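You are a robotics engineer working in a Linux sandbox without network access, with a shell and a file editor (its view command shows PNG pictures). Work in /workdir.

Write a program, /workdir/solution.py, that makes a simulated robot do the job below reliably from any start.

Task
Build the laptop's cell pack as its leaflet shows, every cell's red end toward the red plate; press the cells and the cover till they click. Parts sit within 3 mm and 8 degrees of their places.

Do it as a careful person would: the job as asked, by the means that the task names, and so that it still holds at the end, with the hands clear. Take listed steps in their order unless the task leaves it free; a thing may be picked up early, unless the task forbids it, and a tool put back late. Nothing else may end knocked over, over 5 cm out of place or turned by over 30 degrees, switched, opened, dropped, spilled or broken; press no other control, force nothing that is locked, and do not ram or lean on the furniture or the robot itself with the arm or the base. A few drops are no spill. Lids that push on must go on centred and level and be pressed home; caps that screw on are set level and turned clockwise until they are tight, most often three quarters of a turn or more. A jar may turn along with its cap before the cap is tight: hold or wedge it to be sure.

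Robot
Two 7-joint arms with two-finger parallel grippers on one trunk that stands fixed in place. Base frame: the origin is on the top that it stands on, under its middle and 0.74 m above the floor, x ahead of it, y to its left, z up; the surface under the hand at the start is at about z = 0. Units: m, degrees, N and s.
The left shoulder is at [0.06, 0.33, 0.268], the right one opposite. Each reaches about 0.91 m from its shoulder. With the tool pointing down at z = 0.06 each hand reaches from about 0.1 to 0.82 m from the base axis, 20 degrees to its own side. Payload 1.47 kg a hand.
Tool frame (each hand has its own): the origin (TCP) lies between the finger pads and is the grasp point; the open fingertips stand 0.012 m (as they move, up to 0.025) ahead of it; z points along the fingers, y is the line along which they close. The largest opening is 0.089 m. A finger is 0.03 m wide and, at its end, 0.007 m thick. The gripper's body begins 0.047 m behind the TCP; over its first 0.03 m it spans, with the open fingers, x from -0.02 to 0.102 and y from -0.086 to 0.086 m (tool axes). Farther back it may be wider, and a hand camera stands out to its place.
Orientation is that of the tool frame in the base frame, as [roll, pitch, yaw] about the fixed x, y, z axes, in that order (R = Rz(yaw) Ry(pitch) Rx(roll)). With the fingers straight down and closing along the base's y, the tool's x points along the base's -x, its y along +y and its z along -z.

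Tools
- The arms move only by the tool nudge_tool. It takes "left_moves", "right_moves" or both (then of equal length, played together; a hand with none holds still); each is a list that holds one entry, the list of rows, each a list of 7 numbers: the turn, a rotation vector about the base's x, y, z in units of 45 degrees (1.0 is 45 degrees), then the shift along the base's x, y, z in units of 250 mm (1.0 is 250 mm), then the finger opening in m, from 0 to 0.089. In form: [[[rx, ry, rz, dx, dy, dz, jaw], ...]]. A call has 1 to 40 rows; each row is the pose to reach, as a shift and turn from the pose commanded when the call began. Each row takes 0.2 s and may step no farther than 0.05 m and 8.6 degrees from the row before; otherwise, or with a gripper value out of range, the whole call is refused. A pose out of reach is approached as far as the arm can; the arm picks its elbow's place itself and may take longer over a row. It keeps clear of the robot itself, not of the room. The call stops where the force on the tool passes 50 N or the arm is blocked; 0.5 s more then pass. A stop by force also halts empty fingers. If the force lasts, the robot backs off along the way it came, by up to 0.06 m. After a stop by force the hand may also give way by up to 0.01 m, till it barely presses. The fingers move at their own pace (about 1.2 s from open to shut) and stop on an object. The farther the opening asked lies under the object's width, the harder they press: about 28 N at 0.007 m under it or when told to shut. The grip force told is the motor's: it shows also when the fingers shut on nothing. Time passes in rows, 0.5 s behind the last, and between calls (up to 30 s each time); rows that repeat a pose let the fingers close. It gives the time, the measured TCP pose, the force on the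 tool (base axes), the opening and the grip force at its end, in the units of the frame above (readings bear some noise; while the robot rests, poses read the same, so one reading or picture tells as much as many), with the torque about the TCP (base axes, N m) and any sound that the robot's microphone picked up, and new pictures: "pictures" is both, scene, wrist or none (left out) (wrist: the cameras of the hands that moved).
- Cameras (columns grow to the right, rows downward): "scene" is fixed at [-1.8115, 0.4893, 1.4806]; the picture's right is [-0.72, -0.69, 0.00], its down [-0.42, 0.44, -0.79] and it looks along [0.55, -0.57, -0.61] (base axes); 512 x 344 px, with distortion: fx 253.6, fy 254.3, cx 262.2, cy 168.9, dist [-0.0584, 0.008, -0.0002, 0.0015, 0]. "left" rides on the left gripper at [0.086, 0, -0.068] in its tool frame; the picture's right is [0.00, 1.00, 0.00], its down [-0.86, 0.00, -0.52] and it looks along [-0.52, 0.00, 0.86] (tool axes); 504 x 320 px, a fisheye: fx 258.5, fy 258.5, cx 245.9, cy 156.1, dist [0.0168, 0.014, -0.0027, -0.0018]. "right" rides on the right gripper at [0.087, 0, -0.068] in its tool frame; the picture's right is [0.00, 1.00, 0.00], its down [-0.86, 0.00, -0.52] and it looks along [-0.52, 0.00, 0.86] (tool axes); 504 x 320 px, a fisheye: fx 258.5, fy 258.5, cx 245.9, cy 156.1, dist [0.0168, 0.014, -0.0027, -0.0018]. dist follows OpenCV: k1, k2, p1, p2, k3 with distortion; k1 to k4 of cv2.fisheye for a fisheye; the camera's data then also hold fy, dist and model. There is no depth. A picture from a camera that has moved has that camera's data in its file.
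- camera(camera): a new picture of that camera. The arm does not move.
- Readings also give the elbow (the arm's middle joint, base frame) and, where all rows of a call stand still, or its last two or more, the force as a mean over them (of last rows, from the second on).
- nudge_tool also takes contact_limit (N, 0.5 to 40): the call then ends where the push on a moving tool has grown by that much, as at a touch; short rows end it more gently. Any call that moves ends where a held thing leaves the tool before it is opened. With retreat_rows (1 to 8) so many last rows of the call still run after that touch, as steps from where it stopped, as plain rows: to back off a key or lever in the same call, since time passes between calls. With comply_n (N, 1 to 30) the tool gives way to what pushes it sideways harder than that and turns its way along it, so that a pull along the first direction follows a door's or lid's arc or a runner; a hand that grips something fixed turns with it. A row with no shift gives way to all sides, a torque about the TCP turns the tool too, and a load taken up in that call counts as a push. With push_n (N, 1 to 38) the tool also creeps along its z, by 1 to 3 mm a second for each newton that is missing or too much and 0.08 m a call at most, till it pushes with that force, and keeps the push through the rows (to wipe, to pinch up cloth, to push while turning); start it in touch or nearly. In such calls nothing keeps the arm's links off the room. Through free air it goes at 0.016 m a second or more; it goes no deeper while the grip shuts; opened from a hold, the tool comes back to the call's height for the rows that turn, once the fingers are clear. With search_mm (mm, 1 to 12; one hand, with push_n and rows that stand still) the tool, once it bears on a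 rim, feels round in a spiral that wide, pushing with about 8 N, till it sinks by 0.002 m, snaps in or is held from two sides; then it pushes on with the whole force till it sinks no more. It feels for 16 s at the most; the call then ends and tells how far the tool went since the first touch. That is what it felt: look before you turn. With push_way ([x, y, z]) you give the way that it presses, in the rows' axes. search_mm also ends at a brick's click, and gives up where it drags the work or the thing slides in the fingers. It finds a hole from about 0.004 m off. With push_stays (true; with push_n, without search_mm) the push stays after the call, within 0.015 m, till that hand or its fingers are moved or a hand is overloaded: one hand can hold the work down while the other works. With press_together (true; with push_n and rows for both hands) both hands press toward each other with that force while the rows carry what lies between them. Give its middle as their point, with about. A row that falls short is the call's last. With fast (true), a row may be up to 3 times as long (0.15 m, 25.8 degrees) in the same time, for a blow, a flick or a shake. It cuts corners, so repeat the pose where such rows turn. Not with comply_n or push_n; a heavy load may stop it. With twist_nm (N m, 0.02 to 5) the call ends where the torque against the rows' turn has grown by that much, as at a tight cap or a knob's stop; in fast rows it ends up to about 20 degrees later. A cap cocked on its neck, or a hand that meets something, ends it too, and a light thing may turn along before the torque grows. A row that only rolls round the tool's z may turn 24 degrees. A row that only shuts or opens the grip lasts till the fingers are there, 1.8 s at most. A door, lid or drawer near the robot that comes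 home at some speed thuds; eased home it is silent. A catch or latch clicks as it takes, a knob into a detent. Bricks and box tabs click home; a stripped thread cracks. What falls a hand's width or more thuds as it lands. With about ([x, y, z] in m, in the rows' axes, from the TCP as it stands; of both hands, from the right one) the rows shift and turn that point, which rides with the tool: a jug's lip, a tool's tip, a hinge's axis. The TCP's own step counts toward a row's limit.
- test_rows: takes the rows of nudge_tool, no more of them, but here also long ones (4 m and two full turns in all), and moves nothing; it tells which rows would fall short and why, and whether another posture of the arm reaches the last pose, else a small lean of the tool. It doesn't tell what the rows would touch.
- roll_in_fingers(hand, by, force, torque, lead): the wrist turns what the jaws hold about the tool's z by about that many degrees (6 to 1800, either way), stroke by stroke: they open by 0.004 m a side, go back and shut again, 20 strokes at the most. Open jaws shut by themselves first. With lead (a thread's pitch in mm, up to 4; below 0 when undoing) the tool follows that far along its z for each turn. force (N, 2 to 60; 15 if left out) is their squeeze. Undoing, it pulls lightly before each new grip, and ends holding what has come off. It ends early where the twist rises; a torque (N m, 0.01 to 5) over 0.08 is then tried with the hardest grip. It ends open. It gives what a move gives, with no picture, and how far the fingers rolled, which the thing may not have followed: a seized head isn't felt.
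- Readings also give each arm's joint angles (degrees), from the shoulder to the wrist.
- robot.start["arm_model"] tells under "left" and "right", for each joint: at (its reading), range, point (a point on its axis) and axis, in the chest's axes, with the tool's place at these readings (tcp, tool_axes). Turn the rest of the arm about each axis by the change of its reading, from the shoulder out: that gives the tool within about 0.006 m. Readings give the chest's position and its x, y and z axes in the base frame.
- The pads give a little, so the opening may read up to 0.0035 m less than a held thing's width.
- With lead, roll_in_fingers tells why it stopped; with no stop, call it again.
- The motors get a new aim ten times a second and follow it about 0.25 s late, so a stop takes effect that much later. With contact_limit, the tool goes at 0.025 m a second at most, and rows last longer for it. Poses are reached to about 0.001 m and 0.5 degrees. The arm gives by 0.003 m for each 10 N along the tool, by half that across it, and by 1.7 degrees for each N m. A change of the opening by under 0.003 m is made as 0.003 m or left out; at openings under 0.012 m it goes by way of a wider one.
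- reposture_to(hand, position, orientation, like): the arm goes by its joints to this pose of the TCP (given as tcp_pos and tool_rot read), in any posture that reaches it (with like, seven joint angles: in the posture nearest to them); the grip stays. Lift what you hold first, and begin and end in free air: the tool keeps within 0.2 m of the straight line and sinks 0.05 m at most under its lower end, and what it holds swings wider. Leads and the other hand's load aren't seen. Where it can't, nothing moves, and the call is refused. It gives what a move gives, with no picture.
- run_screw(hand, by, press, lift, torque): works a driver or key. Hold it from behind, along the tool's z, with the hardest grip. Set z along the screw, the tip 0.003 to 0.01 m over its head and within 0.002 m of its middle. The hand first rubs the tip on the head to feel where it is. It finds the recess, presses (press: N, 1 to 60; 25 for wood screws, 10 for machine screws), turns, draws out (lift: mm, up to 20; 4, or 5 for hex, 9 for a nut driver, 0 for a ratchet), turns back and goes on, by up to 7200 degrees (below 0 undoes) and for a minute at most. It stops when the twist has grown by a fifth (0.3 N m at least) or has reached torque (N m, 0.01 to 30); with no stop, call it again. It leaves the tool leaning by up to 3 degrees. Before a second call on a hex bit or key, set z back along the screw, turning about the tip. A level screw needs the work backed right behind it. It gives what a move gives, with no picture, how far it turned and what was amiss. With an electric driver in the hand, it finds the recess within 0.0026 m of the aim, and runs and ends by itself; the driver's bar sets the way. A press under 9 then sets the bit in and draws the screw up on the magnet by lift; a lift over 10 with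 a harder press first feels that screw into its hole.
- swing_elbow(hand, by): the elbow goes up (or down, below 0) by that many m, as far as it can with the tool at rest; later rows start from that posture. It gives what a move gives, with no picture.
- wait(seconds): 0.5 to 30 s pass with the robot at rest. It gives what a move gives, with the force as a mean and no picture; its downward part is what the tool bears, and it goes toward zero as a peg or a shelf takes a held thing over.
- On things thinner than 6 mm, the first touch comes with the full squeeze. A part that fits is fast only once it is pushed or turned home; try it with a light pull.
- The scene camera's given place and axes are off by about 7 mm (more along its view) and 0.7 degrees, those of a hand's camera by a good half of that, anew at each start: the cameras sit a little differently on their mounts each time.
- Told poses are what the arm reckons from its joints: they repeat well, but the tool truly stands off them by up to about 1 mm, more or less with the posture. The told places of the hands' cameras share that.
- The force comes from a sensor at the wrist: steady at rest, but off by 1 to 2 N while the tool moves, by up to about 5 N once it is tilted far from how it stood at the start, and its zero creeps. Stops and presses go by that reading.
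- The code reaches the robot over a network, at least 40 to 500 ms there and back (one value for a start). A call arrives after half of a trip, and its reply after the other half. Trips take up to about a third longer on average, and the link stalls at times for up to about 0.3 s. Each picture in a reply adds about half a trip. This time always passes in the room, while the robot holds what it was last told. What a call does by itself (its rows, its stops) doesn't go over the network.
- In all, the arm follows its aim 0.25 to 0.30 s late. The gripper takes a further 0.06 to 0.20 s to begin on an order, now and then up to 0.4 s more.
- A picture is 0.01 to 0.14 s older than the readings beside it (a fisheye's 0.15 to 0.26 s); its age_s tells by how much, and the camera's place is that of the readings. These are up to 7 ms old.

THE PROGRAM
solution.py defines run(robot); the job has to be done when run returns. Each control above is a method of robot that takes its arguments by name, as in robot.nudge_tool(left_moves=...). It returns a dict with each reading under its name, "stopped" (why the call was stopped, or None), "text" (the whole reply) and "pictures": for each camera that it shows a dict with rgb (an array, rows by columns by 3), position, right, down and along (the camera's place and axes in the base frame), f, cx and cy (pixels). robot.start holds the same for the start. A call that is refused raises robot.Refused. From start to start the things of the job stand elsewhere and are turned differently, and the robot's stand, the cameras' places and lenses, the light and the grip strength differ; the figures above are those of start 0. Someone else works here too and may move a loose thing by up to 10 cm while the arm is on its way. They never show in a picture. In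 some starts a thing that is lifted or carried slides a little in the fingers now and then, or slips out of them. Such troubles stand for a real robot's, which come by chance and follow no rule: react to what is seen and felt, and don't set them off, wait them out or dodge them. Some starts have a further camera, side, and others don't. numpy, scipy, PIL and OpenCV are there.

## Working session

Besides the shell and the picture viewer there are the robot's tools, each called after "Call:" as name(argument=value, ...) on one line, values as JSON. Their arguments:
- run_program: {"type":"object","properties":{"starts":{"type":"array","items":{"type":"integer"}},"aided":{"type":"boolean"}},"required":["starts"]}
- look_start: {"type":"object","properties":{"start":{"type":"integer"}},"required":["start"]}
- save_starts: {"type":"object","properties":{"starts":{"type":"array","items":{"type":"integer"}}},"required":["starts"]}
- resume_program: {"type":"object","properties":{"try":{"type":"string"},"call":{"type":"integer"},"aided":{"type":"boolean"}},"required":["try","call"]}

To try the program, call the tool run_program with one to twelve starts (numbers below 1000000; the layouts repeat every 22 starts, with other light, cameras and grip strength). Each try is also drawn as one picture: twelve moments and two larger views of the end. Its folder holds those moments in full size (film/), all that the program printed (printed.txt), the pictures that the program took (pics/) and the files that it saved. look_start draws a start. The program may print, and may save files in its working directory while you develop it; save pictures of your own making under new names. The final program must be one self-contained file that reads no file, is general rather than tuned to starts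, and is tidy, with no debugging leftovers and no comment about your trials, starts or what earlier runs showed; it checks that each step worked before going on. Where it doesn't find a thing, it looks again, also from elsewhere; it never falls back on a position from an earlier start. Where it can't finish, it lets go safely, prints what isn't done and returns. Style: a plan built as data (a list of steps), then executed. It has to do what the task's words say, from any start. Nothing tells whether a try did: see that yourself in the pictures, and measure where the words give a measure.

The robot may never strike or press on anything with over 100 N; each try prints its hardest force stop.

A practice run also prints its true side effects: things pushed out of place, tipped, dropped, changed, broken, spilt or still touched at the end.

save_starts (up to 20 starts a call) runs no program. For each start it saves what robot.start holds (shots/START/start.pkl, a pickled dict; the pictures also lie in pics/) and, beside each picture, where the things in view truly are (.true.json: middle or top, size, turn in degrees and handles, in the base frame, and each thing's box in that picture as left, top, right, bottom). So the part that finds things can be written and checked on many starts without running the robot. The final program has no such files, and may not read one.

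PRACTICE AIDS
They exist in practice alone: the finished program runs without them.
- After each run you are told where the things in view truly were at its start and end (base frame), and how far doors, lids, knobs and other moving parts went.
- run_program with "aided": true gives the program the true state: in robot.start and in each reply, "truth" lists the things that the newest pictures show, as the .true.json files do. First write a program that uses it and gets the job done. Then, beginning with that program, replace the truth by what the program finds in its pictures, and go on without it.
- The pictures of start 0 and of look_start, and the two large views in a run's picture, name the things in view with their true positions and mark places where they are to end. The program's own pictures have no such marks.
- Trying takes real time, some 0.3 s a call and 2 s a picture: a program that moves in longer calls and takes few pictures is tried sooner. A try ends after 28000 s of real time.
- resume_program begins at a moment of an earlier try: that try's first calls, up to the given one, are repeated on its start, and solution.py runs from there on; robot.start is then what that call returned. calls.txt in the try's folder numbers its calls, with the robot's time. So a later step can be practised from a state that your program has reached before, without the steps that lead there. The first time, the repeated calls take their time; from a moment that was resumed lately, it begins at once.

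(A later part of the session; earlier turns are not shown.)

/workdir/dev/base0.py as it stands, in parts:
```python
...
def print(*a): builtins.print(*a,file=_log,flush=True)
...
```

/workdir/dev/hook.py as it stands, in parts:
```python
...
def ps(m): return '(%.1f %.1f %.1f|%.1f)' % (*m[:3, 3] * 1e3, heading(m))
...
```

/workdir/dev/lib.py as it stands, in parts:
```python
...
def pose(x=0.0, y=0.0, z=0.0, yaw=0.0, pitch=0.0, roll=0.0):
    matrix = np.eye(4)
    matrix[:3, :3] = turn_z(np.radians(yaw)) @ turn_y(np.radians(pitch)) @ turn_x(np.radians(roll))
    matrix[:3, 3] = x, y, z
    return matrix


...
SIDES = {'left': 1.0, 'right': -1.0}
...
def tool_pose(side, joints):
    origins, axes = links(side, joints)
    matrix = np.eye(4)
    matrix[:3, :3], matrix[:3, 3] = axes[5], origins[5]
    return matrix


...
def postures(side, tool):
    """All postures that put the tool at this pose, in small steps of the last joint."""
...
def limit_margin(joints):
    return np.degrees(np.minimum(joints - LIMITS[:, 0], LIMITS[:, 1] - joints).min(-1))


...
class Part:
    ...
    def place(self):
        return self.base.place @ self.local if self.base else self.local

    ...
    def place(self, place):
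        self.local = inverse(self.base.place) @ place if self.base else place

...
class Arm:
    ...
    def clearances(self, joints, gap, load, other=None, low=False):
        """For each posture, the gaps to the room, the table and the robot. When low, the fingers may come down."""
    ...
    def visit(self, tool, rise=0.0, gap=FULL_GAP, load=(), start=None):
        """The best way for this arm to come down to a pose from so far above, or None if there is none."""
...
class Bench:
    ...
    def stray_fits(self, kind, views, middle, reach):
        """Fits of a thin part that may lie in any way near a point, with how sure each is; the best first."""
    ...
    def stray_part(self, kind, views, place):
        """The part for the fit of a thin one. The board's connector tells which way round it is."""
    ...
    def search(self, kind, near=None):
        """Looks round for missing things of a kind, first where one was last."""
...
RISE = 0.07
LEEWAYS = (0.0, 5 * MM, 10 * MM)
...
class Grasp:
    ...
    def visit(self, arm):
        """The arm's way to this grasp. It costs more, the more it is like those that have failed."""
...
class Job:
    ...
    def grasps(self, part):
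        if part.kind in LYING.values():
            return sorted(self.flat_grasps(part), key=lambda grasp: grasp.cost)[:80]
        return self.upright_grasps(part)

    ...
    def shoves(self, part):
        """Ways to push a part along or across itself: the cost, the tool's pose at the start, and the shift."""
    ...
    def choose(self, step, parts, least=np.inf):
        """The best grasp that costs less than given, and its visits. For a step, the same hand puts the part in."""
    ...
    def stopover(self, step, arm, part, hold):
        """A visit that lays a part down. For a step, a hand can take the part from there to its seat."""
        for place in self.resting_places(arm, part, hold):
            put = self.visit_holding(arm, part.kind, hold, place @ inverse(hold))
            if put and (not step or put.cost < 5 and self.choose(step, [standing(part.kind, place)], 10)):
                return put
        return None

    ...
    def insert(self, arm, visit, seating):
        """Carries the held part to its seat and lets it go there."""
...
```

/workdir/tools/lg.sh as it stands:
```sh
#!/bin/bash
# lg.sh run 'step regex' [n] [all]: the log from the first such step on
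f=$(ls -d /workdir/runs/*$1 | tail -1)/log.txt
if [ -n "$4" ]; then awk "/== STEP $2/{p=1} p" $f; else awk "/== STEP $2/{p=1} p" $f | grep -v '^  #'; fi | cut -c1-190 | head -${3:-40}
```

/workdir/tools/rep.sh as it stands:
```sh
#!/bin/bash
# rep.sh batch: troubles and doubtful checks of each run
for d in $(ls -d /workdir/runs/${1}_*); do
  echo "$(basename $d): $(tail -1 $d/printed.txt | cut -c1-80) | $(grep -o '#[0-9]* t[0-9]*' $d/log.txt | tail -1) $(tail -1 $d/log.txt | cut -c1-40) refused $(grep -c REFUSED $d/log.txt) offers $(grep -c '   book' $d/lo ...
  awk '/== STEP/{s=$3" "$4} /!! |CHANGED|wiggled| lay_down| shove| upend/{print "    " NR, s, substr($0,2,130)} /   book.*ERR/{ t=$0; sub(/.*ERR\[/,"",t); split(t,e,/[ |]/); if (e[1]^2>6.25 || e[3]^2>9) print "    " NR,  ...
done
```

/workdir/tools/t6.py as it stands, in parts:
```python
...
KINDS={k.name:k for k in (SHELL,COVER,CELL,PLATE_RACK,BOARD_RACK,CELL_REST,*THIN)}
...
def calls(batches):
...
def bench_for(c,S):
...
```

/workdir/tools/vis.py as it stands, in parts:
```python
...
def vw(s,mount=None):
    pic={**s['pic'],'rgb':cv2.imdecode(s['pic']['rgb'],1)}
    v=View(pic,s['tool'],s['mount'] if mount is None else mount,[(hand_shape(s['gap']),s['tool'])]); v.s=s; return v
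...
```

Call:
run_program(starts=[18,19,3,7], aided=true)

```text
start 18: the program ran to its end; ended at 1275 s after 663 calls; force stops 0; side effects: none; picture: runs/038_start18/film.png
truly, at the start (base frame, m): lower battery shell middle [0.262, 0.33, 0.006], turned -90.0 degrees; black contact plate middle [0.404, 0.523, 0.014], turned -71.0 degrees; white contact plate middle [0.378, 0.599, 0.014], turned -71.0 degrees; white contact plate middle [0.417, 0.485, 0.014], turned -71.0 degrees; red contact plate middle [0.391, 0.561, 0.014], turned -71.0 degrees; green guard board middle [0.365, 0.103, 0.014], turned -99.0 degrees; green lithium cell middle [0.316, 0.718, 0.009], turned -26.0 degrees; green lithium cell middle [0.174, 0.589, 0.009], turned 50.0 degrees; green lithium cell middle [0.438, 0.395, 0.009], turned 10.0 degrees; green lithium cell middle [0.446, 0.193, 0.009], turned 51.0 degrees; green lithium cell middle [0.173, 0.331, 0.009], turned 66.0 degrees; green lithium cell middle [0.131, 0.005, 0.009], turned -39.0 degrees; battery cover middle [0.352, 0.328, 0.01], turned -91.0 degrees; pink plate rack middle [0.398, 0.542, 0.006], turned -71.0 degrees; battery leaflet middle [0.641, 0.34, 0.133], turned -78.0 degrees; pink cell rest middle [0.258, 0.55, 0.004], turned -90.0 degrees
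truly, at the end (base frame, m): lower battery shell middle [0.261, 0.328, 0.006], turned -89.0 degrees; black contact plate middle [0.258, 0.432, 0.011], turned 91.0 degrees; white contact plate middle [0.26, 0.294, 0.011], turned -89.0 degrees; white contact plate middle [0.258, 0.363, 0.011], turned -89.0 degrees; red contact plate middle [0.26, 0.225, 0.011], turned 91.0 degrees; green guard board middle [0.284, 0.329, 0.012], turned -89.0 degrees; green lithium cell middle [0.316, 0.718, 0.009], turned -26.0 degrees; green lithium cell middle [0.174, 0.589, 0.009], turned 50.0 degrees; green lithium cell middle [0.438, 0.395, 0.009], turned 10.0 degrees; green lithium cell middle [0.446, 0.193, 0.009], turned 51.0 degrees; green lithium cell middle [0.173, 0.331, 0.009], turned 66.0 degrees; green lithium cell middle [0.131, 0.005, 0.009], turned -39.0 degrees; battery cover middle [0.352, 0.328, 0.01], turned -91.0 degrees; pink cell rest middle [0.258, 0.55, 0.004], turned -90.0 degrees; pink plate rack middle [0.397, 0.54, 0.006], turned -70.0 degrees
red plate: the red plate has slipped out
red plate: the fingers do not get down beside the red plate
black plate: the black plate has slipped out
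black plate: the left arm was stopped on its way: stopped (left hand): the held thing left the tool; the commanded pose is now the measured one
first white plate: the left arm was stopped on its way: stopped (left hand): the held thing left the tool; the commanded pose is now the measured one
second white plate: the white plate is not where it was
second white plate: the white plate has slipped out
guard board: the guard board has slipped out
The pack is built.

start 19: the program ran to its end; ended at 1368 s after 631 calls; force stops 0; side effects: none; picture: runs/038_start19/film.png
truly, at the start (base frame, m): lower battery shell middle [0.266, -0.129, 0.006], turned -88.0 degrees; black contact plate middle [0.362, 0.105, 0.014], turned -94.0 degrees; white contact plate middle [0.368, 0.185, 0.014], turned -94.0 degrees; white contact plate middle [0.359, 0.065, 0.014], turned -94.0 degrees; red contact plate middle [0.365, 0.145, 0.014], turned -94.0 degrees; green guard board middle [0.364, -0.345, 0.014], turned -71.0 degrees; green lithium cell middle [0.08, 0.19, 0.009], turned -40.0 degrees; green lithium cell middle [0.12, 0.091, 0.009], turned 103.0 degrees; green lithium cell middle [0.458, 0.062, 0.009], turned -68.0 degrees; green lithium cell middle [0.449, -0.145, 0.009], turned 105.0 degrees; green lithium cell middle [0.15, -0.048, 0.009], turned -135.0 degrees; green lithium cell middle [0.16, -0.308, 0.009], turned -106.0 degrees; battery cover middle [0.351, -0.093, 0.01], turned -88.0 degrees; pink plate rack middle [0.363, 0.125, 0.006], turned -94.0 degrees; pink board rack middle [0.364, -0.345, 0.006], turned -71.0 degrees; pink cell rest middle [0.258, 0.1, 0.004], turned -90.0 degrees
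truly, at the end (base frame, m): lower battery shell middle [0.263, -0.13, 0.006], turned -88.0 degrees; black contact plate middle [0.258, -0.027, 0.011], turned -88.0 degrees; white contact plate middle [0.259, -0.096, 0.011], turned 92.0 degrees; white contact plate middle [0.263, -0.165, 0.011], turned -88.0 degrees; red contact plate middle [0.266, -0.234, 0.011], turned 92.0 degrees; green guard board middle [0.287, -0.13, 0.012], turned -88.0 degrees; green lithium cell middle [0.08, 0.19, 0.009], turned -40.0 degrees; green lithium cell middle [0.12, 0.091, 0.009], turned 103.0 degrees; green lithium cell middle [0.458, 0.062, 0.009], turned -68.0 degrees; green lithium cell middle [0.449, -0.145, 0.009], turned 105.0 degrees; green lithium cell middle [0.15, -0.048, 0.009], turned -135.0 degrees; green lithium cell middle [0.16, -0.308, 0.009], turned -106.0 degrees; battery cover middle [0.373, -0.151, 0.01], turned -87.0 degrees
red plate: the red plate has slipped out
black plate: the black plate has slipped out
first white plate: the white plate has slipped out
second white plate: the white plate has slipped out
guard board: the guard board has slipped out
The pack is built.

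start 3: the program ran to its end; ended at 1381 s after 584 calls; force stops 0; side effects: none; picture: runs/038_start3/film.png
truly, at the start (base frame, m): lower battery shell middle [0.164, 0.032, 0.006], turned -114.0 degrees; black contact plate middle [0.373, 0.241, 0.014], turned -71.0 degrees; white contact plate middle [0.348, 0.317, 0.014], turned -71.0 degrees; white contact plate middle [0.386, 0.203, 0.014], turned -71.0 degrees; red contact plate middle [0.361, 0.279, 0.014], turned -71.0 degrees; green guard board middle [0.427, -0.135, 0.014], turned -90.0 degrees; green lithium cell middle [0.232, 0.372, 0.009], turned -26.0 degrees; green lithium cell middle [0.493, 0.265, 0.009], turned 88.0 degrees; green lithium cell middle [0.436, 0.004, 0.009], turned -153.0 degrees; green lithium cell middle [0.154, -0.186, 0.009], turned 16.0 degrees; green lithium cell middle [0.421, -0.312, 0.009], turned -95.0 degrees; green lithium cell middle [0.35, -0.202, 0.009], turned -20.0 degrees; battery cover middle [0.311, 0.039, 0.01], turned -88.0 degrees; battery leaflet middle [0.612, -0.089, 0.133], turned -94.0 degrees; pink plate rack middle [0.367, 0.26, 0.006], turned -71.0 degrees; pink board rack middle [0.427, -0.135, 0.006], turned -90.0 degrees
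truly, at the end (base frame, m): lower battery shell middle [0.164, 0.033, 0.006], turned -114.0 degrees; black contact plate middle [0.205, 0.128, 0.011], turned -114.0 degrees; white contact plate middle [0.148, 0.003, 0.011], turned -114.0 degrees; white contact plate middle [0.176, 0.066, 0.011], turned 66.0 degrees; red contact plate middle [0.12, -0.061, 0.011], turned 66.0 degrees; green guard board middle [0.185, 0.024, 0.012], turned -114.0 degrees; green lithium cell middle [0.232, 0.372, 0.009], turned -26.0 degrees; green lithium cell middle [0.493, 0.265, 0.009], turned 88.0 degrees; green lithium cell middle [0.436, 0.004, 0.009], turned -153.0 degrees; green lithium cell middle [0.154, -0.186, 0.009], turned 16.0 degrees; green lithium cell middle [0.421, -0.312, 0.009], turned -95.0 degrees; green lithium cell middle [0.35, -0.202, 0.009], turned -20.0 degrees; battery cover middle [0.311, 0.039, 0.01], turned -88.0 degrees; pink cell rest middle [0.258, -0.19, 0.004], turned -90.0 degrees; pink board rack middle [0.427, -0.135, 0.006], turned -90.0 degrees; battery leaflet middle [0.612, -0.089, 0.133], turned -94.0 degrees
red plate: the red plate has slipped out
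black plate: the black plate has slipped out
first white plate: the white plate has slipped out
second white plate: the white plate has slipped out
second white plate: the fingers do not get down beside the white plate
guard board: the guard board has slipped out
The pack is built.

start 7: the program ran to its end; ended at 2537 s after 1102 calls; force stops 0; side effects: none; picture: runs/038_start7/film.png
truly, at the start (base frame, m): lower battery shell middle [0.292, -0.088, 0.006], turned -62.0 degrees; black contact plate middle [0.353, 0.15, 0.014], turned -87.0 degrees; white contact plate middle [0.348, 0.23, 0.014], turned -87.0 degrees; white contact plate middle [0.355, 0.11, 0.014], turned -87.0 degrees; red contact plate middle [0.35, 0.19, 0.014], turned -87.0 degrees; green guard board middle [0.42, -0.252, 0.014], turned -102.0 degrees; green lithium cell middle [0.149, 0.232, 0.009], turned -88.0 degrees; green lithium cell middle [0.438, 0.219, 0.009], turned 99.0 degrees; green lithium cell middle [0.091, -0.045, 0.009], turned -140.0 degrees; green lithium cell middle [0.163, -0.135, 0.009], turned -64.0 degrees; green lithium cell middle [0.411, -0.378, 0.009], turned -29.0 degrees; green lithium cell middle [0.148, -0.244, 0.009], turned 94.0 degrees; battery cover middle [0.437, -0.041, 0.01], turned 89.0 degrees; pink board rack middle [0.42, -0.252, 0.006], turned -102.0 degrees; battery leaflet middle [0.618, -0.088, 0.133], turned -97.0 degrees; pink plate rack middle [0.351, 0.17, 0.006], turned -87.0 degrees
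truly, at the end (base frame, m): lower battery shell middle [0.292, -0.088, 0.006], turned -62.0 degrees; black contact plate middle [0.244, 0.004, 0.011], turned -62.0 degrees; white contact plate middle [0.273, -0.058, 0.011], turned -62.0 degrees; white contact plate middle [0.306, -0.119, 0.011], turned -62.0 degrees; red contact plate middle [0.34, -0.179, 0.011], turned -62.0 degrees; green guard board middle [0.493, -0.176, 0.001], turned -109.0 degrees; green lithium cell middle [0.149, 0.232, 0.009], turned -88.0 degrees; green lithium cell middle [0.438, 0.219, 0.009], turned 99.0 degrees; green lithium cell middle [0.091, -0.045, 0.009], turned -140.0 degrees; green lithium cell middle [0.163, -0.135, 0.009], turned -64.0 degrees; green lithium cell middle [0.411, -0.378, 0.009], turned -29.0 degrees; green lithium cell middle [0.148, -0.244, 0.009], turned 94.0 degrees; battery cover middle [0.437, -0.041, 0.01], turned 89.0 degrees; letter y keycap middle [0.326, -0.452, 0.006], turned 80.0 degrees; letter m keycap middle [0.274, -0.452, 0.006], turned -105.0 degrees; letter c keycap middle [0.322, -0.506, 0.006], turned -96.0 degrees
red plate: the red plate has slipped out
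black plate: the black plate is not where it was
black plate: the black plate has slipped out
first white plate: the white plate has slipped out
first white plate: the fingers do not get down beside the white plate
first white plate: the white plate is not between the fingers
second white plate: the white plate has slipped out
guard board: the guard board has slipped out
guard board: the guard board is not between the fingers
guard board: the right arm does not get to its posture
guard board: the guard board is not between the fingers
guard board: the guard board could not be taken where it was
guard board: the guard board could not be taken where it was
guard board: the guard board is not between the fingers
guard board: the guard board could not be taken where it was
guard board: the guard board could not be taken where it was
guard board: the guard board could not be taken where it was
guard board: the guard board could not be taken where it was
guard board: the guard board could not be taken where it was
guard board: the guard board could not be taken where it was
guard board: the guard board could not be taken where it was
guard board: the guard board could not be taken where it was
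guard board: the guard board could not be taken where it was
guard board: the guard board could not be taken where it was
guard board: the guard board could not be taken where it was
guard board: the guard board could not be taken where it was
guard board: the guard board could not be taken where it was
guard board: the guard board could not be taken where it was
guard board: the guard board could not be taken where it was
guard board: the guard board could not be taken where it was
guard board: the guard board could not be taken where it was
guard board: the guard board could not be taken where it was
guard board: the guard board could not be taken where it was
guard board: the guard board could not be taken where it was
guard board: the guard board could not be taken where it was
guard board: the guard board could not be taken where it was
guard board: the guard board could not be taken where it was
Not done: guard board
```

```bash
cd /workdir && tools/lg.sh 038_start7 guard 400 | grep -v 'strays\|track\|== STEP\| recover' | cut -c1-150 | head -60; grep '   room' runs/038_start7/log.txt
```

```text
 take guard board (421.8 -251.6 14.1|-102.3) right grasp (0.0 0.0 28.0|180.0) lean -0 0 open 20 cost 0.0 0.8 ['0.5']
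!! DROP guard board 0 (422.9 -254.3 80.0|77.6)
!! TROUBLE in advance : the guard board has slipped out
!! stray guard board lying (452.7 -255.2 3.8|-104.2) t16 raw z4.3 ERR[ 0.65 -0.24 -0.18] tilt105
 take guard board (452.7 -255.2 3.8|-104.2) right grasp (33.5 -3.9 26.0|-175.7) lean 15 8 open 22 cost 10.2 3.1 []
!! TROUBLE in travel : the right arm does not get to its posture
!! TROUBLE in travel : the right arm does not get to its posture
!! TROUBLE in travel : the right arm does not get to its posture
!! stray guard board lying (452.8 -255.4 5.0|-102.7) t0 raw z2.4 ERR[-0.24  0.63  4.  ] tilt90
!! TROUBLE in take : the guard board is not between the fingers
 take guard board (452.8 -255.4 5.0|-102.7) right grasp (0.0 0.0 23.5|-0.0) lean -0 -0 open 26 cost 0.0 3.8 []
!! TROUBLE in travel : the right arm does not get to its posture
 take guard board (452.8 -255.4 5.0|-102.7) right grasp (-6.3 0.0 26.5|180.0) lean -15 0 open 26 cost 1.7 4.2 []
!! TROUBLE in travel : the right arm does not get to its posture
!! stray guard board lying (458.8 -257.6 2.4|-108.0) t9 raw z3.0 ERR[ 0.84 -0.57  1.39] tilt90
!! TROUBLE in take : the guard board is not between the fingers
 shove
!! stray guard board lying (462.3 -246.4 1.0|-108.6) t0 raw z1.8 ERR[ 0.26 -0.4   0.  ] tilt90
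!! TROUBLE in fetch : the guard board could not be taken where it was
 shove
!! TROUBLE in travel : the right arm does not get to its posture
!! TROUBLE in travel : the right arm does not get to its posture
!! stray guard board lying (454.1 -271.2 5.0|-108.2) t0 raw z2.3 ERR[ 0.06 -0.17  4.  ] tilt90
!! TROUBLE in fetch : the guard board could not be taken where it was
 take guard board (454.1 -271.2 5.0|-108.2) right grasp (8.0 0.0 23.5|-180.0) lean -0 0 open 26 cost 1.0 3.3 []
!! stray guard board lying (460.6 -273.4 1.0|-108.2) t0 raw z2.2 ERR[ 0.59 -0.38  0.  ] tilt90
!! TROUBLE in take : the guard board is not between the fingers
 shove
!! stray guard board lying (476.7 -226.2 1.0|-108.6) t0 raw z2.5 ERR[ 0.66 -0.17  0.  ] tilt90
!! TROUBLE in fetch : the guard board could not be taken where it was
 shove
!! stray guard board lying (484.4 -201.7 1.0|-109.1) t0 raw z2.1 ERR[0.38 0.34 0.  ] tilt90
!! TROUBLE in fetch : the guard board could not be taken where it was
 shove
!! stray guard board lying (487.9 -192.6 1.0|-109.2) t0 raw z2.1 ERR[-0.11 -0.62  0.  ] tilt90
!! TROUBLE in fetch : the guard board could not be taken where it was
 shove
!! stray guard board lying (489.6 -188.3 1.0|-109.5) t0 raw z2.2 ERR[-0.39 -0.3   0.  ] tilt90
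!! TROUBLE in fetch : the guard board could not be taken where it was
 shove
!! stray guard board lying (490.8 -185.5 1.0|-109.6) t0 raw z2.2 ERR[-0.17 -0.5   0.  ] tilt90
!! TROUBLE in fetch : the guard board could not be taken where it was
 shove
!! stray guard board lying (492.3 -181.1 1.0|-109.7) t0 raw z2.1 ERR[ 0.3  -0.12  0.  ] tilt90
!! TROUBLE in fetch : the guard board could not be taken where it was
 shove
!! stray guard board lying (493.3 -176.3 1.0|-109.2) t0 raw z2.0 ERR[ 0.28 -0.32  0.  ] tilt90
!! TROUBLE in fetch : the guard board could not be taken where it was
 shove
!! stray guard board lying (493.3 -176.2 1.0|-109.2) t0 raw z2.0 ERR[ 0.27 -0.24  0.  ] tilt90
!! TROUBLE in fetch : the guard board could not be taken where it was
 shove
!! stray guard board lying (493.3 -176.4 1.0|-109.1) t0 raw z1.9 ERR[ 0.27 -0.4   0.  ] tilt90
!! TROUBLE in fetch : the guard board could not be taken where it was
 shove
!! stray guard board lying (493.2 -176.2 1.0|-109.0) t0 raw z2.2 ERR[ 0.19 -0.2   0.  ] tilt90
!! TROUBLE in fetch : the guard board could not be taken where it was
 shove
!! stray guard board lying (493.4 -176.3 1.0|-109.1) t0 raw z2.2 ERR[ 0.35 -0.33  0.  ] tilt90
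!! TROUBLE in fetch : the guard board could not be taken where it was
   room [0.78 0.58] ['(519.0 -75.0 0.0|-98.0)', '(495.0 -702.0 0.0|-90.0)']
   room [0.78 0.58] ['(522.0 -78.0 0.0|-98.0)', '(498.0 -699.0 0.0|-90.0)']
   roomy (292.0 -80.2 0.0|-61.5) (292.0 -80.2 0.0|-61.5)
```

```bash
cd /workdir && tools/rep.sh 038 60 | grep -v 'STOP\|has slipped' | sed 's/  */ /g; s/ plate//g' | cut -c1-125 | awk '/038_start7/{n=1} n<18{print} n{n++}'
```

```text
038_start18: The pack is built. | #663 t1275 cpu 208 refused 6 offers 9
 86 red ! DROP red 0 (392.1 558.3 100.3|19.1)
 107 red ! stray red lying (427.6 558.9 5.8|31.6) t10 raw z7.1 ERR[ 0.59 -0.09 -0.2 ] tilt92
 118 red ! take : the fingers do not get down beside the red
 136 red lay_down
 158 red ! stray red lying (443.3 275.0 1.4|87.4) t0 raw z2.1 ERR[-0.7 0.04 -0.6 ] tilt90
 174 red upend
 180 red lay_down
 203 red ! stray red standing (443.9 275.9 8.8|-90.2) t0 raw z9.2 ERR[-0.09 -0.13 -0.2 ] tilt0
 284 black ! DROP black 0 (406.8 522.0 85.5|-160.6)
 306 black ! stray black lying (419.7 510.1 5.4|34.9) t0 raw z6.6 ERR[ 0.67 0.12 -1.6 ] tilt90
 321 black lay_down
 342 black ! stray black lying (445.1 276.1 1.4|90.4) t0 raw z2.2 ERR[ 0.08 0.09 -0.6 ] tilt90
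 358 black upend
 361 black ! travel : the left arm was stopped on its way: stopped (left hand): the held thing left the tool; the commanded p
 380 black ! stray black lying (267.5 456.0 4.8|-158.5) t23 raw z5.3 ERR[-0.51 -0. 0.76] tilt71
 397 black lay_down
 424 black ! stray black lying (444.5 274.6 1.4|-90.3) t0 raw z2.1 ERR[ 0.48 -0.41 -0.6 ] tilt90
 440 black upend
 446 black lay_down
 469 black ! stray black standing (444.6 276.6 8.8|-89.1) t0 raw z9.3 ERR[-0.37 -0.44 -0.2 ] tilt180
 522 first white ! travel : the left arm was stopped on its way: stopped (left hand): the held thing left the tool; the comma
 541 first white ! stray white lying (382.1 488.0 6.1|-158.8) t11 raw z7.7 ERR[ 0.14 -0.02 0.14] tilt90
 556 first white lay_down
 577 first white ! stray white lying (444.1 277.2 1.4|90.6) t0 raw z3.2 ERR[ 0.05 0.21 -0.6 ] tilt90
 593 first white upend
 600 first white lay_down
 623 first white ! stray white standing (443.4 277.2 8.8|90.8) t0 raw z9.1 ERR[-0.56 -0.75 -0.2 ] tilt180
 688 second white ! stray white leaning (417.2 483.6 13.0|-160.8) t11 raw z14.2 ERR[ 0.19 -0.37 -0.99] tilt12
 689 second white ! take : the white is not where it was
 704 second white lay_down
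 725 second white ! stray white standing (443.7 276.7 8.8|90.7) t0 raw z9.0 ERR[-0.27 -0.29 -0.2 ] tilt0
 741 second white ! DROP second white 0 (442.2 275.4 101.8|90.5)
 761 second white ! stray white lying (435.0 275.0 1.4|-83.5) t0 raw z2.6 ERR[-0.02 0.01 -0.6 ] tilt90
 776 second white upend
 782 second white lay_down
 805 second white ! stray white standing (444.1 273.6 8.8|-89.5) t0 raw z9.2 ERR[ 0.12 -0.45 -0.2 ] tilt0
 867 guard board ! DROP guard board 1 (332.1 262.1 117.7|87.3)
 893 guard board ! stray guard board standing (335.0 261.8 29.1|-92.3) t0 raw z29.3 ERR[-0.03 -0.19 0.05] tilt0
038_start19: The pack is built. | #631 t1368 cpu 183 refused 3 offers 6
 90 red ! DROP red 1 (331.0 -130.7 133.4|-1.5)
 111 red ! stray red lying (225.5 -110.5 9.1|-52.2) t22 raw z9.0 ERR[-0.55 -0.51 0.11] tilt107
 126 red lay_down
 147 red ! stray red lying (443.7 -34.9 1.4|-85.8) t0 raw z2.1 ERR[-0.26 -0.94 -0.6 ] tilt90
 163 red upend
 171 red lay_down
 194 red ! stray red standing (443.6 -32.6 8.8|-88.8) t0 raw z8.5 ERR[-0.36 -0.62 -0.2 ] tilt0
 246 black ! DROP black 0 (360.8 108.0 78.7|-4.7)
 269 black ! stray black lying (346.3 123.0 5.4|-11.0) t0 raw z6.0 ERR[-0.72 -0.96 -1.6 ] tilt90
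 288 black lay_down
 309 black ! stray black lying (443.8 -54.7 1.4|91.1) t0 raw z1.2 ERR[-0.2 -0.68 -0.6 ] tilt90
 325 black upend
 331 black lay_down
 354 black ! stray black standing (444.7 -53.9 8.8|-88.4) t0 raw z8.1 ERR[-0.28 -0.86 -0.2 ] tilt180
 405 first white ! DROP first white 0 (354.8 59.9 102.5|175.3)
 428 first white ! stray white lying (344.7 36.3 1.4|-5.2) t0 raw z2.0 ERR[ 0.67 -0.71 -0.6 ] tilt90
 446 first white lay_down
 467 first white ! stray white lying (443.9 -33.3 1.4|-87.4) t0 raw z2.3 ERR[-1.05 -0.29 -0.6 ] tilt90
 483 first white upend
 490 first white lay_down
 513 first white ! stray white standing (443.7 -33.0 8.8|-88.1) t0 raw z8.7 ERR[-0.3 0.02 -0.2 ] tilt180
 565 second white ! DROP second white 2 (263.6 -96.4 81.8|1.5)
 587 second white ! stray white lying (264.4 -121.2 12.4|-37.0) t0 raw z13.8 ERR[-0.58 -0.24 -0.6 ] tilt90
 602 second white upend
 608 second white lay_down
 630 second white ! stray white standing (444.4 -33.6 8.8|-89.2) t0 raw z8.7 ERR[-0.65 -0.55 -0.2 ] tilt180
 682 guard board ! DROP guard board 0 (367.2 -341.5 77.3|-71.1)
 704 guard board ! stray guard board lying (350.5 -347.7 5.0|-70.8) t0 raw z6.6 ERR[-0.52 -0.68 -1. ] tilt90
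 720 guard board upend
 727 guard board lay_down
 752 guard board ! stray guard board inverted (170.9 -158.5 9.0|91.5) t0 raw z9.3 ERR[-1.06 -0.54 0. ] tilt180
 767 guard board lay_down
 788 guard board ! stray guard board lying (177.1 -159.1 1.0|91.4) t0 raw z1.2 ERR[-0.93 -0.09 0. ] tilt90
 804 guard board upend
 810 guard board lay_down
 832 guard board ! stray guard board standing (171.2 -159.2 9.0|-88.7) t0 raw z9.1 ERR[-0.76 -0.16 0. ] tilt0
038_start3: The pack is built. | #584 t1381 cpu 184 refused 4 offers 6
 86 red ! DROP red 3 (148.6 -48.4 109.1|-21.9)
 107 red ! stray red lying (133.5 -38.3 12.8|-17.9) t0 raw z13.4 ERR[-0.46 0.65 -0.2 ] tilt90
 122 red upend
 127 red lay_down
 150 red ! stray red standing (401.6 61.7 8.8|65.8) t0 raw z8.4 ERR[-0.42 0.65 -0.2 ] tilt0
 210 black ! DROP black 1 (352.4 231.1 113.8|-167.5)
 231 black ! stray black lying (278.0 215.6 8.0|175.8) t18 raw z7.8 ERR[0.03 0.6 0.02] tilt103
 246 black lay_down
 268 black ! stray black lying (232.5 -40.8 1.4|65.3) t0 raw z1.0 ERR[-0.54 0.16 -0.6 ] tilt90
 284 black upend
 290 black lay_down
 312 black ! stray black standing (234.2 -42.3 8.8|65.3) t0 raw z8.3 
 368 first white ! DROP first white 1 (306.2 140.5 113.0|-2.2)
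 391 first white ! stray white lying (325.8 144.6 21.3|0.1) t0 raw z21.4 ERR[-0.21 0.61 0.3 ] tilt90
 406 first white upend
 411 first white lay_down
 434 first white ! stray white standing (401.9 62.1 8.8|66.0) t0 raw z8.1 ERR[-1.08 0.15 -0.2 ] tilt180
 487 second white ! DROP second white 3 (214.8 75.3 108.5|-17.9)
 509 second white ! stray white lying (242.8 95.1 1.4|82.6) t0 raw z2.0 ERR[-1.16 1.14 -0.6 ] tilt90
 520 second white ! take : the fingers do not get down beside the white
 536 second white lay_down
 557 second white ! stray white lying (402.3 63.2 1.4|65.6) t0 raw z1.9 ERR[-0.71 0.19 -0.6 ] tilt90
 573 second white upend
 584 second white lay_down
 606 second white ! stray white standing (402.7 63.9 8.8|65.6) t0 raw z8.6 ERR[-0.35 0.86 -0.2 ] tilt1
 661 guard board ! DROP guard board 2 (185.0 25.7 79.2|65.7)
 683 guard board ! stray guard board lying (210.6 4.2 1.0|-108.8) t0 raw z1.4 ERR[-0.38 0.19 0. ] tilt90
 698 guard board upend
 704 guard board lay_down
 726 guard board ! stray guard board lying (433.6 80.1 1.0|65.3) t0 raw z1.2 ERR[-0.39 0.13 0. ] tilt90
 742 guard board upend
 749 guard board lay_down
 773 guard board ! stray guard board standing (422.3 83.9 9.0|65.7) t0 raw z8.9 ERR[-0.74 0.92 0. ] tilt0
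038_start7: Not done: guard board | #1102 t2537 cpu 526 refused 2 offers 3
 49 calibrated right shell False [-0. -0. 0.] [0. 0.
 61 calibrated right shell False [-0. -0. 0.] [0. 0.
 110 red ! DROP red 2 (342.8 -169.4 91.5|28.7)
 132 red ! stray red lying (378.5 -124.3 1.4|-88.6) t0 raw z1.5 ERR[ 0.53 -0.29 -0.6 ] tilt90
 147 red upend
 154 red lay_down
 177 red ! stray red standing (338.9 20.0 8.8|-61.7) t0 raw z8.6 ERR[-0.1 0.05 -0.2 ] tilt0
 249 black ! take : the black is not where it was
 360 black ! travel : the left arm does not get to its posture
 384 black ! stray black standing (352.9 150.7 13.6|3.1) t2 raw z15.1 ERR[-0.1 0.74 -0.39] tilt0
 399 black ! DROP black 2 (240.7 4.2 76.3|28.4)
 454 first white ! DROP first white 1 (358.9 74.6 117.6|157.2)
 475 first white ! stray white lying (360.1 81.4 5.1|-27.5) t13 raw z5.5 ERR[ 0.11 -0.61 1.08] tilt82
 486 first white ! take : the fingers do not get down beside the white
 517 first white ! stray white lying (359.6 79.0 1.4|-25.5) t0 raw z3.0 ERR[-0.41 0.01 -0.6 ] tilt90
 518 first white ! take : the white is not between the fingers
```

```bash
cd /workdir && cat > tools/t8.py <<'E'
# offline job at a stored stray call
from t6 import *
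import re
class Fake:
    Refused=Exception
    def __init__(s,joints):
        s.start={}
        for side,j in zip(SIDES,joints):
            t=tool_pose(side,j); s.start.update({f'{side}_tcp_pos':t[:3,3],f'{side}_tool_rot':Rotation.from_matrix(t[:3,:3]).as_euler('xyz',True),f'{side}_joint angles':np.degrees(j),f'{side}_finger_gap':.089})
def job_at(run,n):
    for r,i,c,S in calls([run]):
        if i<n or c['reach']>.05: continue
        b,views=bench_for(c,S); job=Job(Fake(S[i]['joints'])); job.body.room.stands=c['stands']
        l=[l for l in open(f'/workdir/runs/{r}/log.txt') if '   room ' in l][0]; job.body.room.walls=np.array(re.search(r'\[(.*?)\]',l)[1].split(),float)
        job.bench.parts=b.parts; job.bench.overview=[vw(s) for s in S[:10]]
        k=KINDS[c['kind']]; f=job.bench.stray_fits(k,views,c['middle'],c['reach'])[0][1]
        p=job.bench.stray_part(k,views,f.place); job.bench.parts.append(p); print(i,ps(p.place)); return job,p,views
E
grep -n 'PIC\|!! stray' runs/038_start7/log.txt | grep -B1 'stray guard board lying (\(462.3\|476.7\|493.3 -176.3\)' | cut -c1-120 | head; awk '/stray guard board lying \(487.9/{p=1} p' runs/038_start7/log.txt | head -14 | cut -c1-170;  awk '/stray guard board lying \(493.3 -176.2/{p=1} p' runs/038_start7/log.txt | head -14 | cut -c1-170
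```

```text
950:  #694 t1566 nud r d[0. 0. 0.] r0.0 n1 PIC205 -> [ 415.4 -230.1   84.5] g88.4 F[ 0.3 -0.2  0.7]  
953:!! stray guard board lying (462.3 -246.4 1.0|-108.6) t0 raw z1.8 ERR[ 0.26 -0.4   0.  ] tilt90
--
1050:  #766 t1727 nud r d[0. 0. 0.] r0.0 n1 PIC222 -> [ 429.6 -210.1   84.8] g88.7 F[ 0.5 -0.4  0.7]  
1053:!! stray guard board lying (476.7 -226.2 1.0|-108.6) t0 raw z2.5 ERR[ 0.66 -0.17  0.  ] tilt90
--
1227:  #891 t2018 nud r d[0. 0. 0.] r0.0 n1 PIC252 -> [ 461.  -138.2   85. ] g88.7 F[0.4 0.1 1.2]  
1231:!! stray guard board lying (493.3 -176.3 1.0|-109.2) t0 raw z2.0 ERR[ 0.28 -0.32  0.  ] tilt90
--
1469:  #1034 t2371 nud r d[0. 0. 0.] r0.0 n1 PIC307 -> [ 460.8 -138.4   85.2] g88.7 F[ 0.1 -0.2  1. ]  
!! stray guard board lying (487.9 -192.6 1.0|-109.2) t0 raw z2.1 ERR[-0.11 -0.62  0.  ] tilt90
!! TROUBLE in fetch : the guard board could not be taken where it was
  #809 t1826 nud r d[ 0.   0.  15.5] r0.0 n1 -> [ 455.9 -155.1   99.9] g88.7 F[ 0.2 -0.4  0.7]  
== STEP guard board cpu 304
 shove
  #810 t1836 rep r J[-74  31  86 136 -42  50 -30] off 1 -> [ 467.4 -252.6   94. ] g88.7 F[ 0.8 -0.3  1.2]  
  #811 t1838 nud r d[0. 0. 0.] r0.0 n1 -> [ 467.7 -252.3   94.3] g0.0 F[ 0.7 -0.2  0.8]  
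  #812 t1839 nud r d[  0.   0. -50.] r0.0 n2 -> [ 466.9 -252.1   44.3] g0.0 F[ 0.2 -0.3  0.7]  
  #813 t1843 nud r d[  0.   0. -22.] r0.0 n15 lim2 -> [ 467.4 -251.5   24.6] g0.0 F[0.2 0.3 1.1]  STOP stopped in row 15 (right hand): the force on the tool changed by as
  #814 t1844 nud r d[ 0.   0.  -1.2] r0.0 n3 -> [ 467.3 -251.5   24.6] g0.0 F[-0.6 -0.2  3.8]  
  #815 t1846 nud r d[ 8.22 23.61  0.  ] r0.0 n9 lim9 -> [ 467.8 -250.5   24.5] g0.0 F[-0.7  0.6  3.1]  STOP stopped in row 3 (right hand): the force on the tool changed b
  #816 t1847 nud r d[ 0.   0.  75.5] r0.0 n3 -> [ 467.2 -251.4   99.1] g0.0 F[ 0.1 -0.1  0.6]  
 recover
  #817 t1849 rep r J[-62  38  93 129 -44  61 -74] off 0 -> [ 456.2 -153.1  140.1] g0.0 F[ 0.3 -0.2  0.8]  
!! stray guard board lying (493.3 -176.2 1.0|-109.2) t0 raw z2.0 ERR[ 0.27 -0.24  0.  ] tilt90
!! TROUBLE in fetch : the guard board could not be taken where it was
  #905 t2053 nud r d[ 0.  0. 15.] r0.0 n1 -> [ 460.6 -138.4   99.8] g88.7 F[ 0.5 -0.4  0.4]  
== STEP guard board cpu 358
 shove
 recover
  #906 t2062 rep r J[-58  35  90 128 -42  60 -74] off 1 -> [ 460.5 -138.4  139.7] g88.7 F[0.  0.2 0.6]  
  #907 t2063 nud r d[0. 0. 0.] r0.0 n1 PIC258 -> [ 460.6 -138.2  139.5] g88.7 F[-0.2  0.1  0.7]  
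  #908 t2064 rep r J[-50  36  84 122 -42  61 -45] off 2 -> [ 484.3 -127.   139.5] g88.7 F[0.5 0.  1.1]  
  #909 t2065 nud r d[0. 0. 0.] r0.0 n1 PIC259 -> [ 484.2 -127.1  139.7] g88.7 F[ 0.5 -0.3  1.1]  
  #910 t2068 rep r J[-52  35  83 128 -39  63  27] off 3 -> [ 435.4 -144.2  107.9] g88.7 F[0.1 0.3 1.2]  
  #911 t2070 rep r J[-58  34  85 124 -40  60  98] off 3 -> [ 494.  -176.5  139.8] g88.7 F[ 0.4 -0.2  0.3]  
  #912 t2072 nud r d[0. 0. 0.] r0.0 n1 PIC260 -> [ 493.8 -176.2  139.7] g88.7 F[ 0.4 -0.3  0.5]  
   strays [258, 259, 260] 0.47 m0.95 (493.3 -176.6 1.5|71.0) t90 
```

```bash
cd /workdir/tools && cat > /tmp/q.py <<'E'
import sys; sys.path.insert(0,'/workdir/tools')
from t8 import *
for n in (205,222):
    job,p,views=job_at('038_start7',n)
    for job.body.leeway in LEEWAYS:
        way=job.choose(None,[p])
        print(job.body.leeway, way and (way[1].arm.side,ps(way[0].tool),way[0].cost,way[1].cost), way and bool(job.stopover(None,way[1].arm,p,way[0].hold)))
    g=job.grasps(p); print(len(g),[round(x.cost,1) for x in g[::8]])
    arm=job.body.arms[1]
    for x in g[:2]:
        J=postures('right',p.place@x.tool); J=J[limit_margin(J)>4]; cl=arm.clearances(J,x.opening,(),low=True)
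        print(len(J), cl[cl.min(1).argmax()]*1e3 if len(J) else '')
    for cost,tool,shift in sorted(job.shoves(p),key=lambda w:w[0])[:6]: print('%.1f'%cost,ps(tool),shift*1e3,[bool(arm.visit(e,RISE,0.)) for e in (tool,pose(*shift)@tool)])
    if n==205: cv2.imwrite('/workdir/tmp/m.png',np.hstack([img(v)[::-1,::-1] for v in views[:3]]))
E
python3 /tmp/q.py
```

```text
205 (462.3 -246.4 1.0|-108.6)
0.0 None None
0.005 None None
0.01 None None
0 []
3.8 (442.1 -306.3 24.5|71.4) [ 7.99 23.69  0.  ] [True, True]
3.8 (442.1 -306.3 24.5|-108.6) [ 7.99 23.69  0.  ] [True, True]
4.1 (442.1 -306.3 24.5|71.4) [15.99 47.38  0.  ] [True, True]
4.1 (442.1 -306.3 24.5|-108.6) [15.99 47.38  0.  ] [True, True]
4.5 (482.5 -186.5 24.5|71.4) [-23.98 -71.06   0.  ] [False, True]
4.5 (482.5 -186.5 24.5|-108.6) [-23.98 -71.06   0.  ] [False, True]
222 (476.7 -226.2 1.0|-108.6)
0.0 None None
0.005 None None
0.01 None None
12 [np.float64(5.1), np.float64(9.8)]
157 [-17.23 378.97 214.57 323.01 431.08 514.62  35.98 181.94 323.24 165.27]
152 [-17.23 378.68 167.27 241.82 425.14 496.66  44.99 181.95 319.07 165.53]
3.9 (456.5 -286.1 24.5|71.4) [ 7.98 23.69  0.  ] [True, True]
3.9 (456.5 -286.1 24.5|-108.6) [ 7.98 23.69  0.  ] [True, True]
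4.5 (496.8 -166.3 24.5|71.4) [ -7.98 -23.69   0.  ] [False, False]
4.5 (496.8 -166.3 24.5|-108.6) [ -7.98 -23.69   0.  ] [False, False]
4.8 (496.8 -166.3 24.5|71.4) [-23.95 -71.07   0.  ] [False, True]
4.8 (496.8 -166.3 24.5|-108.6) [-23.95 -71.07   0.  ] [False, True]
```

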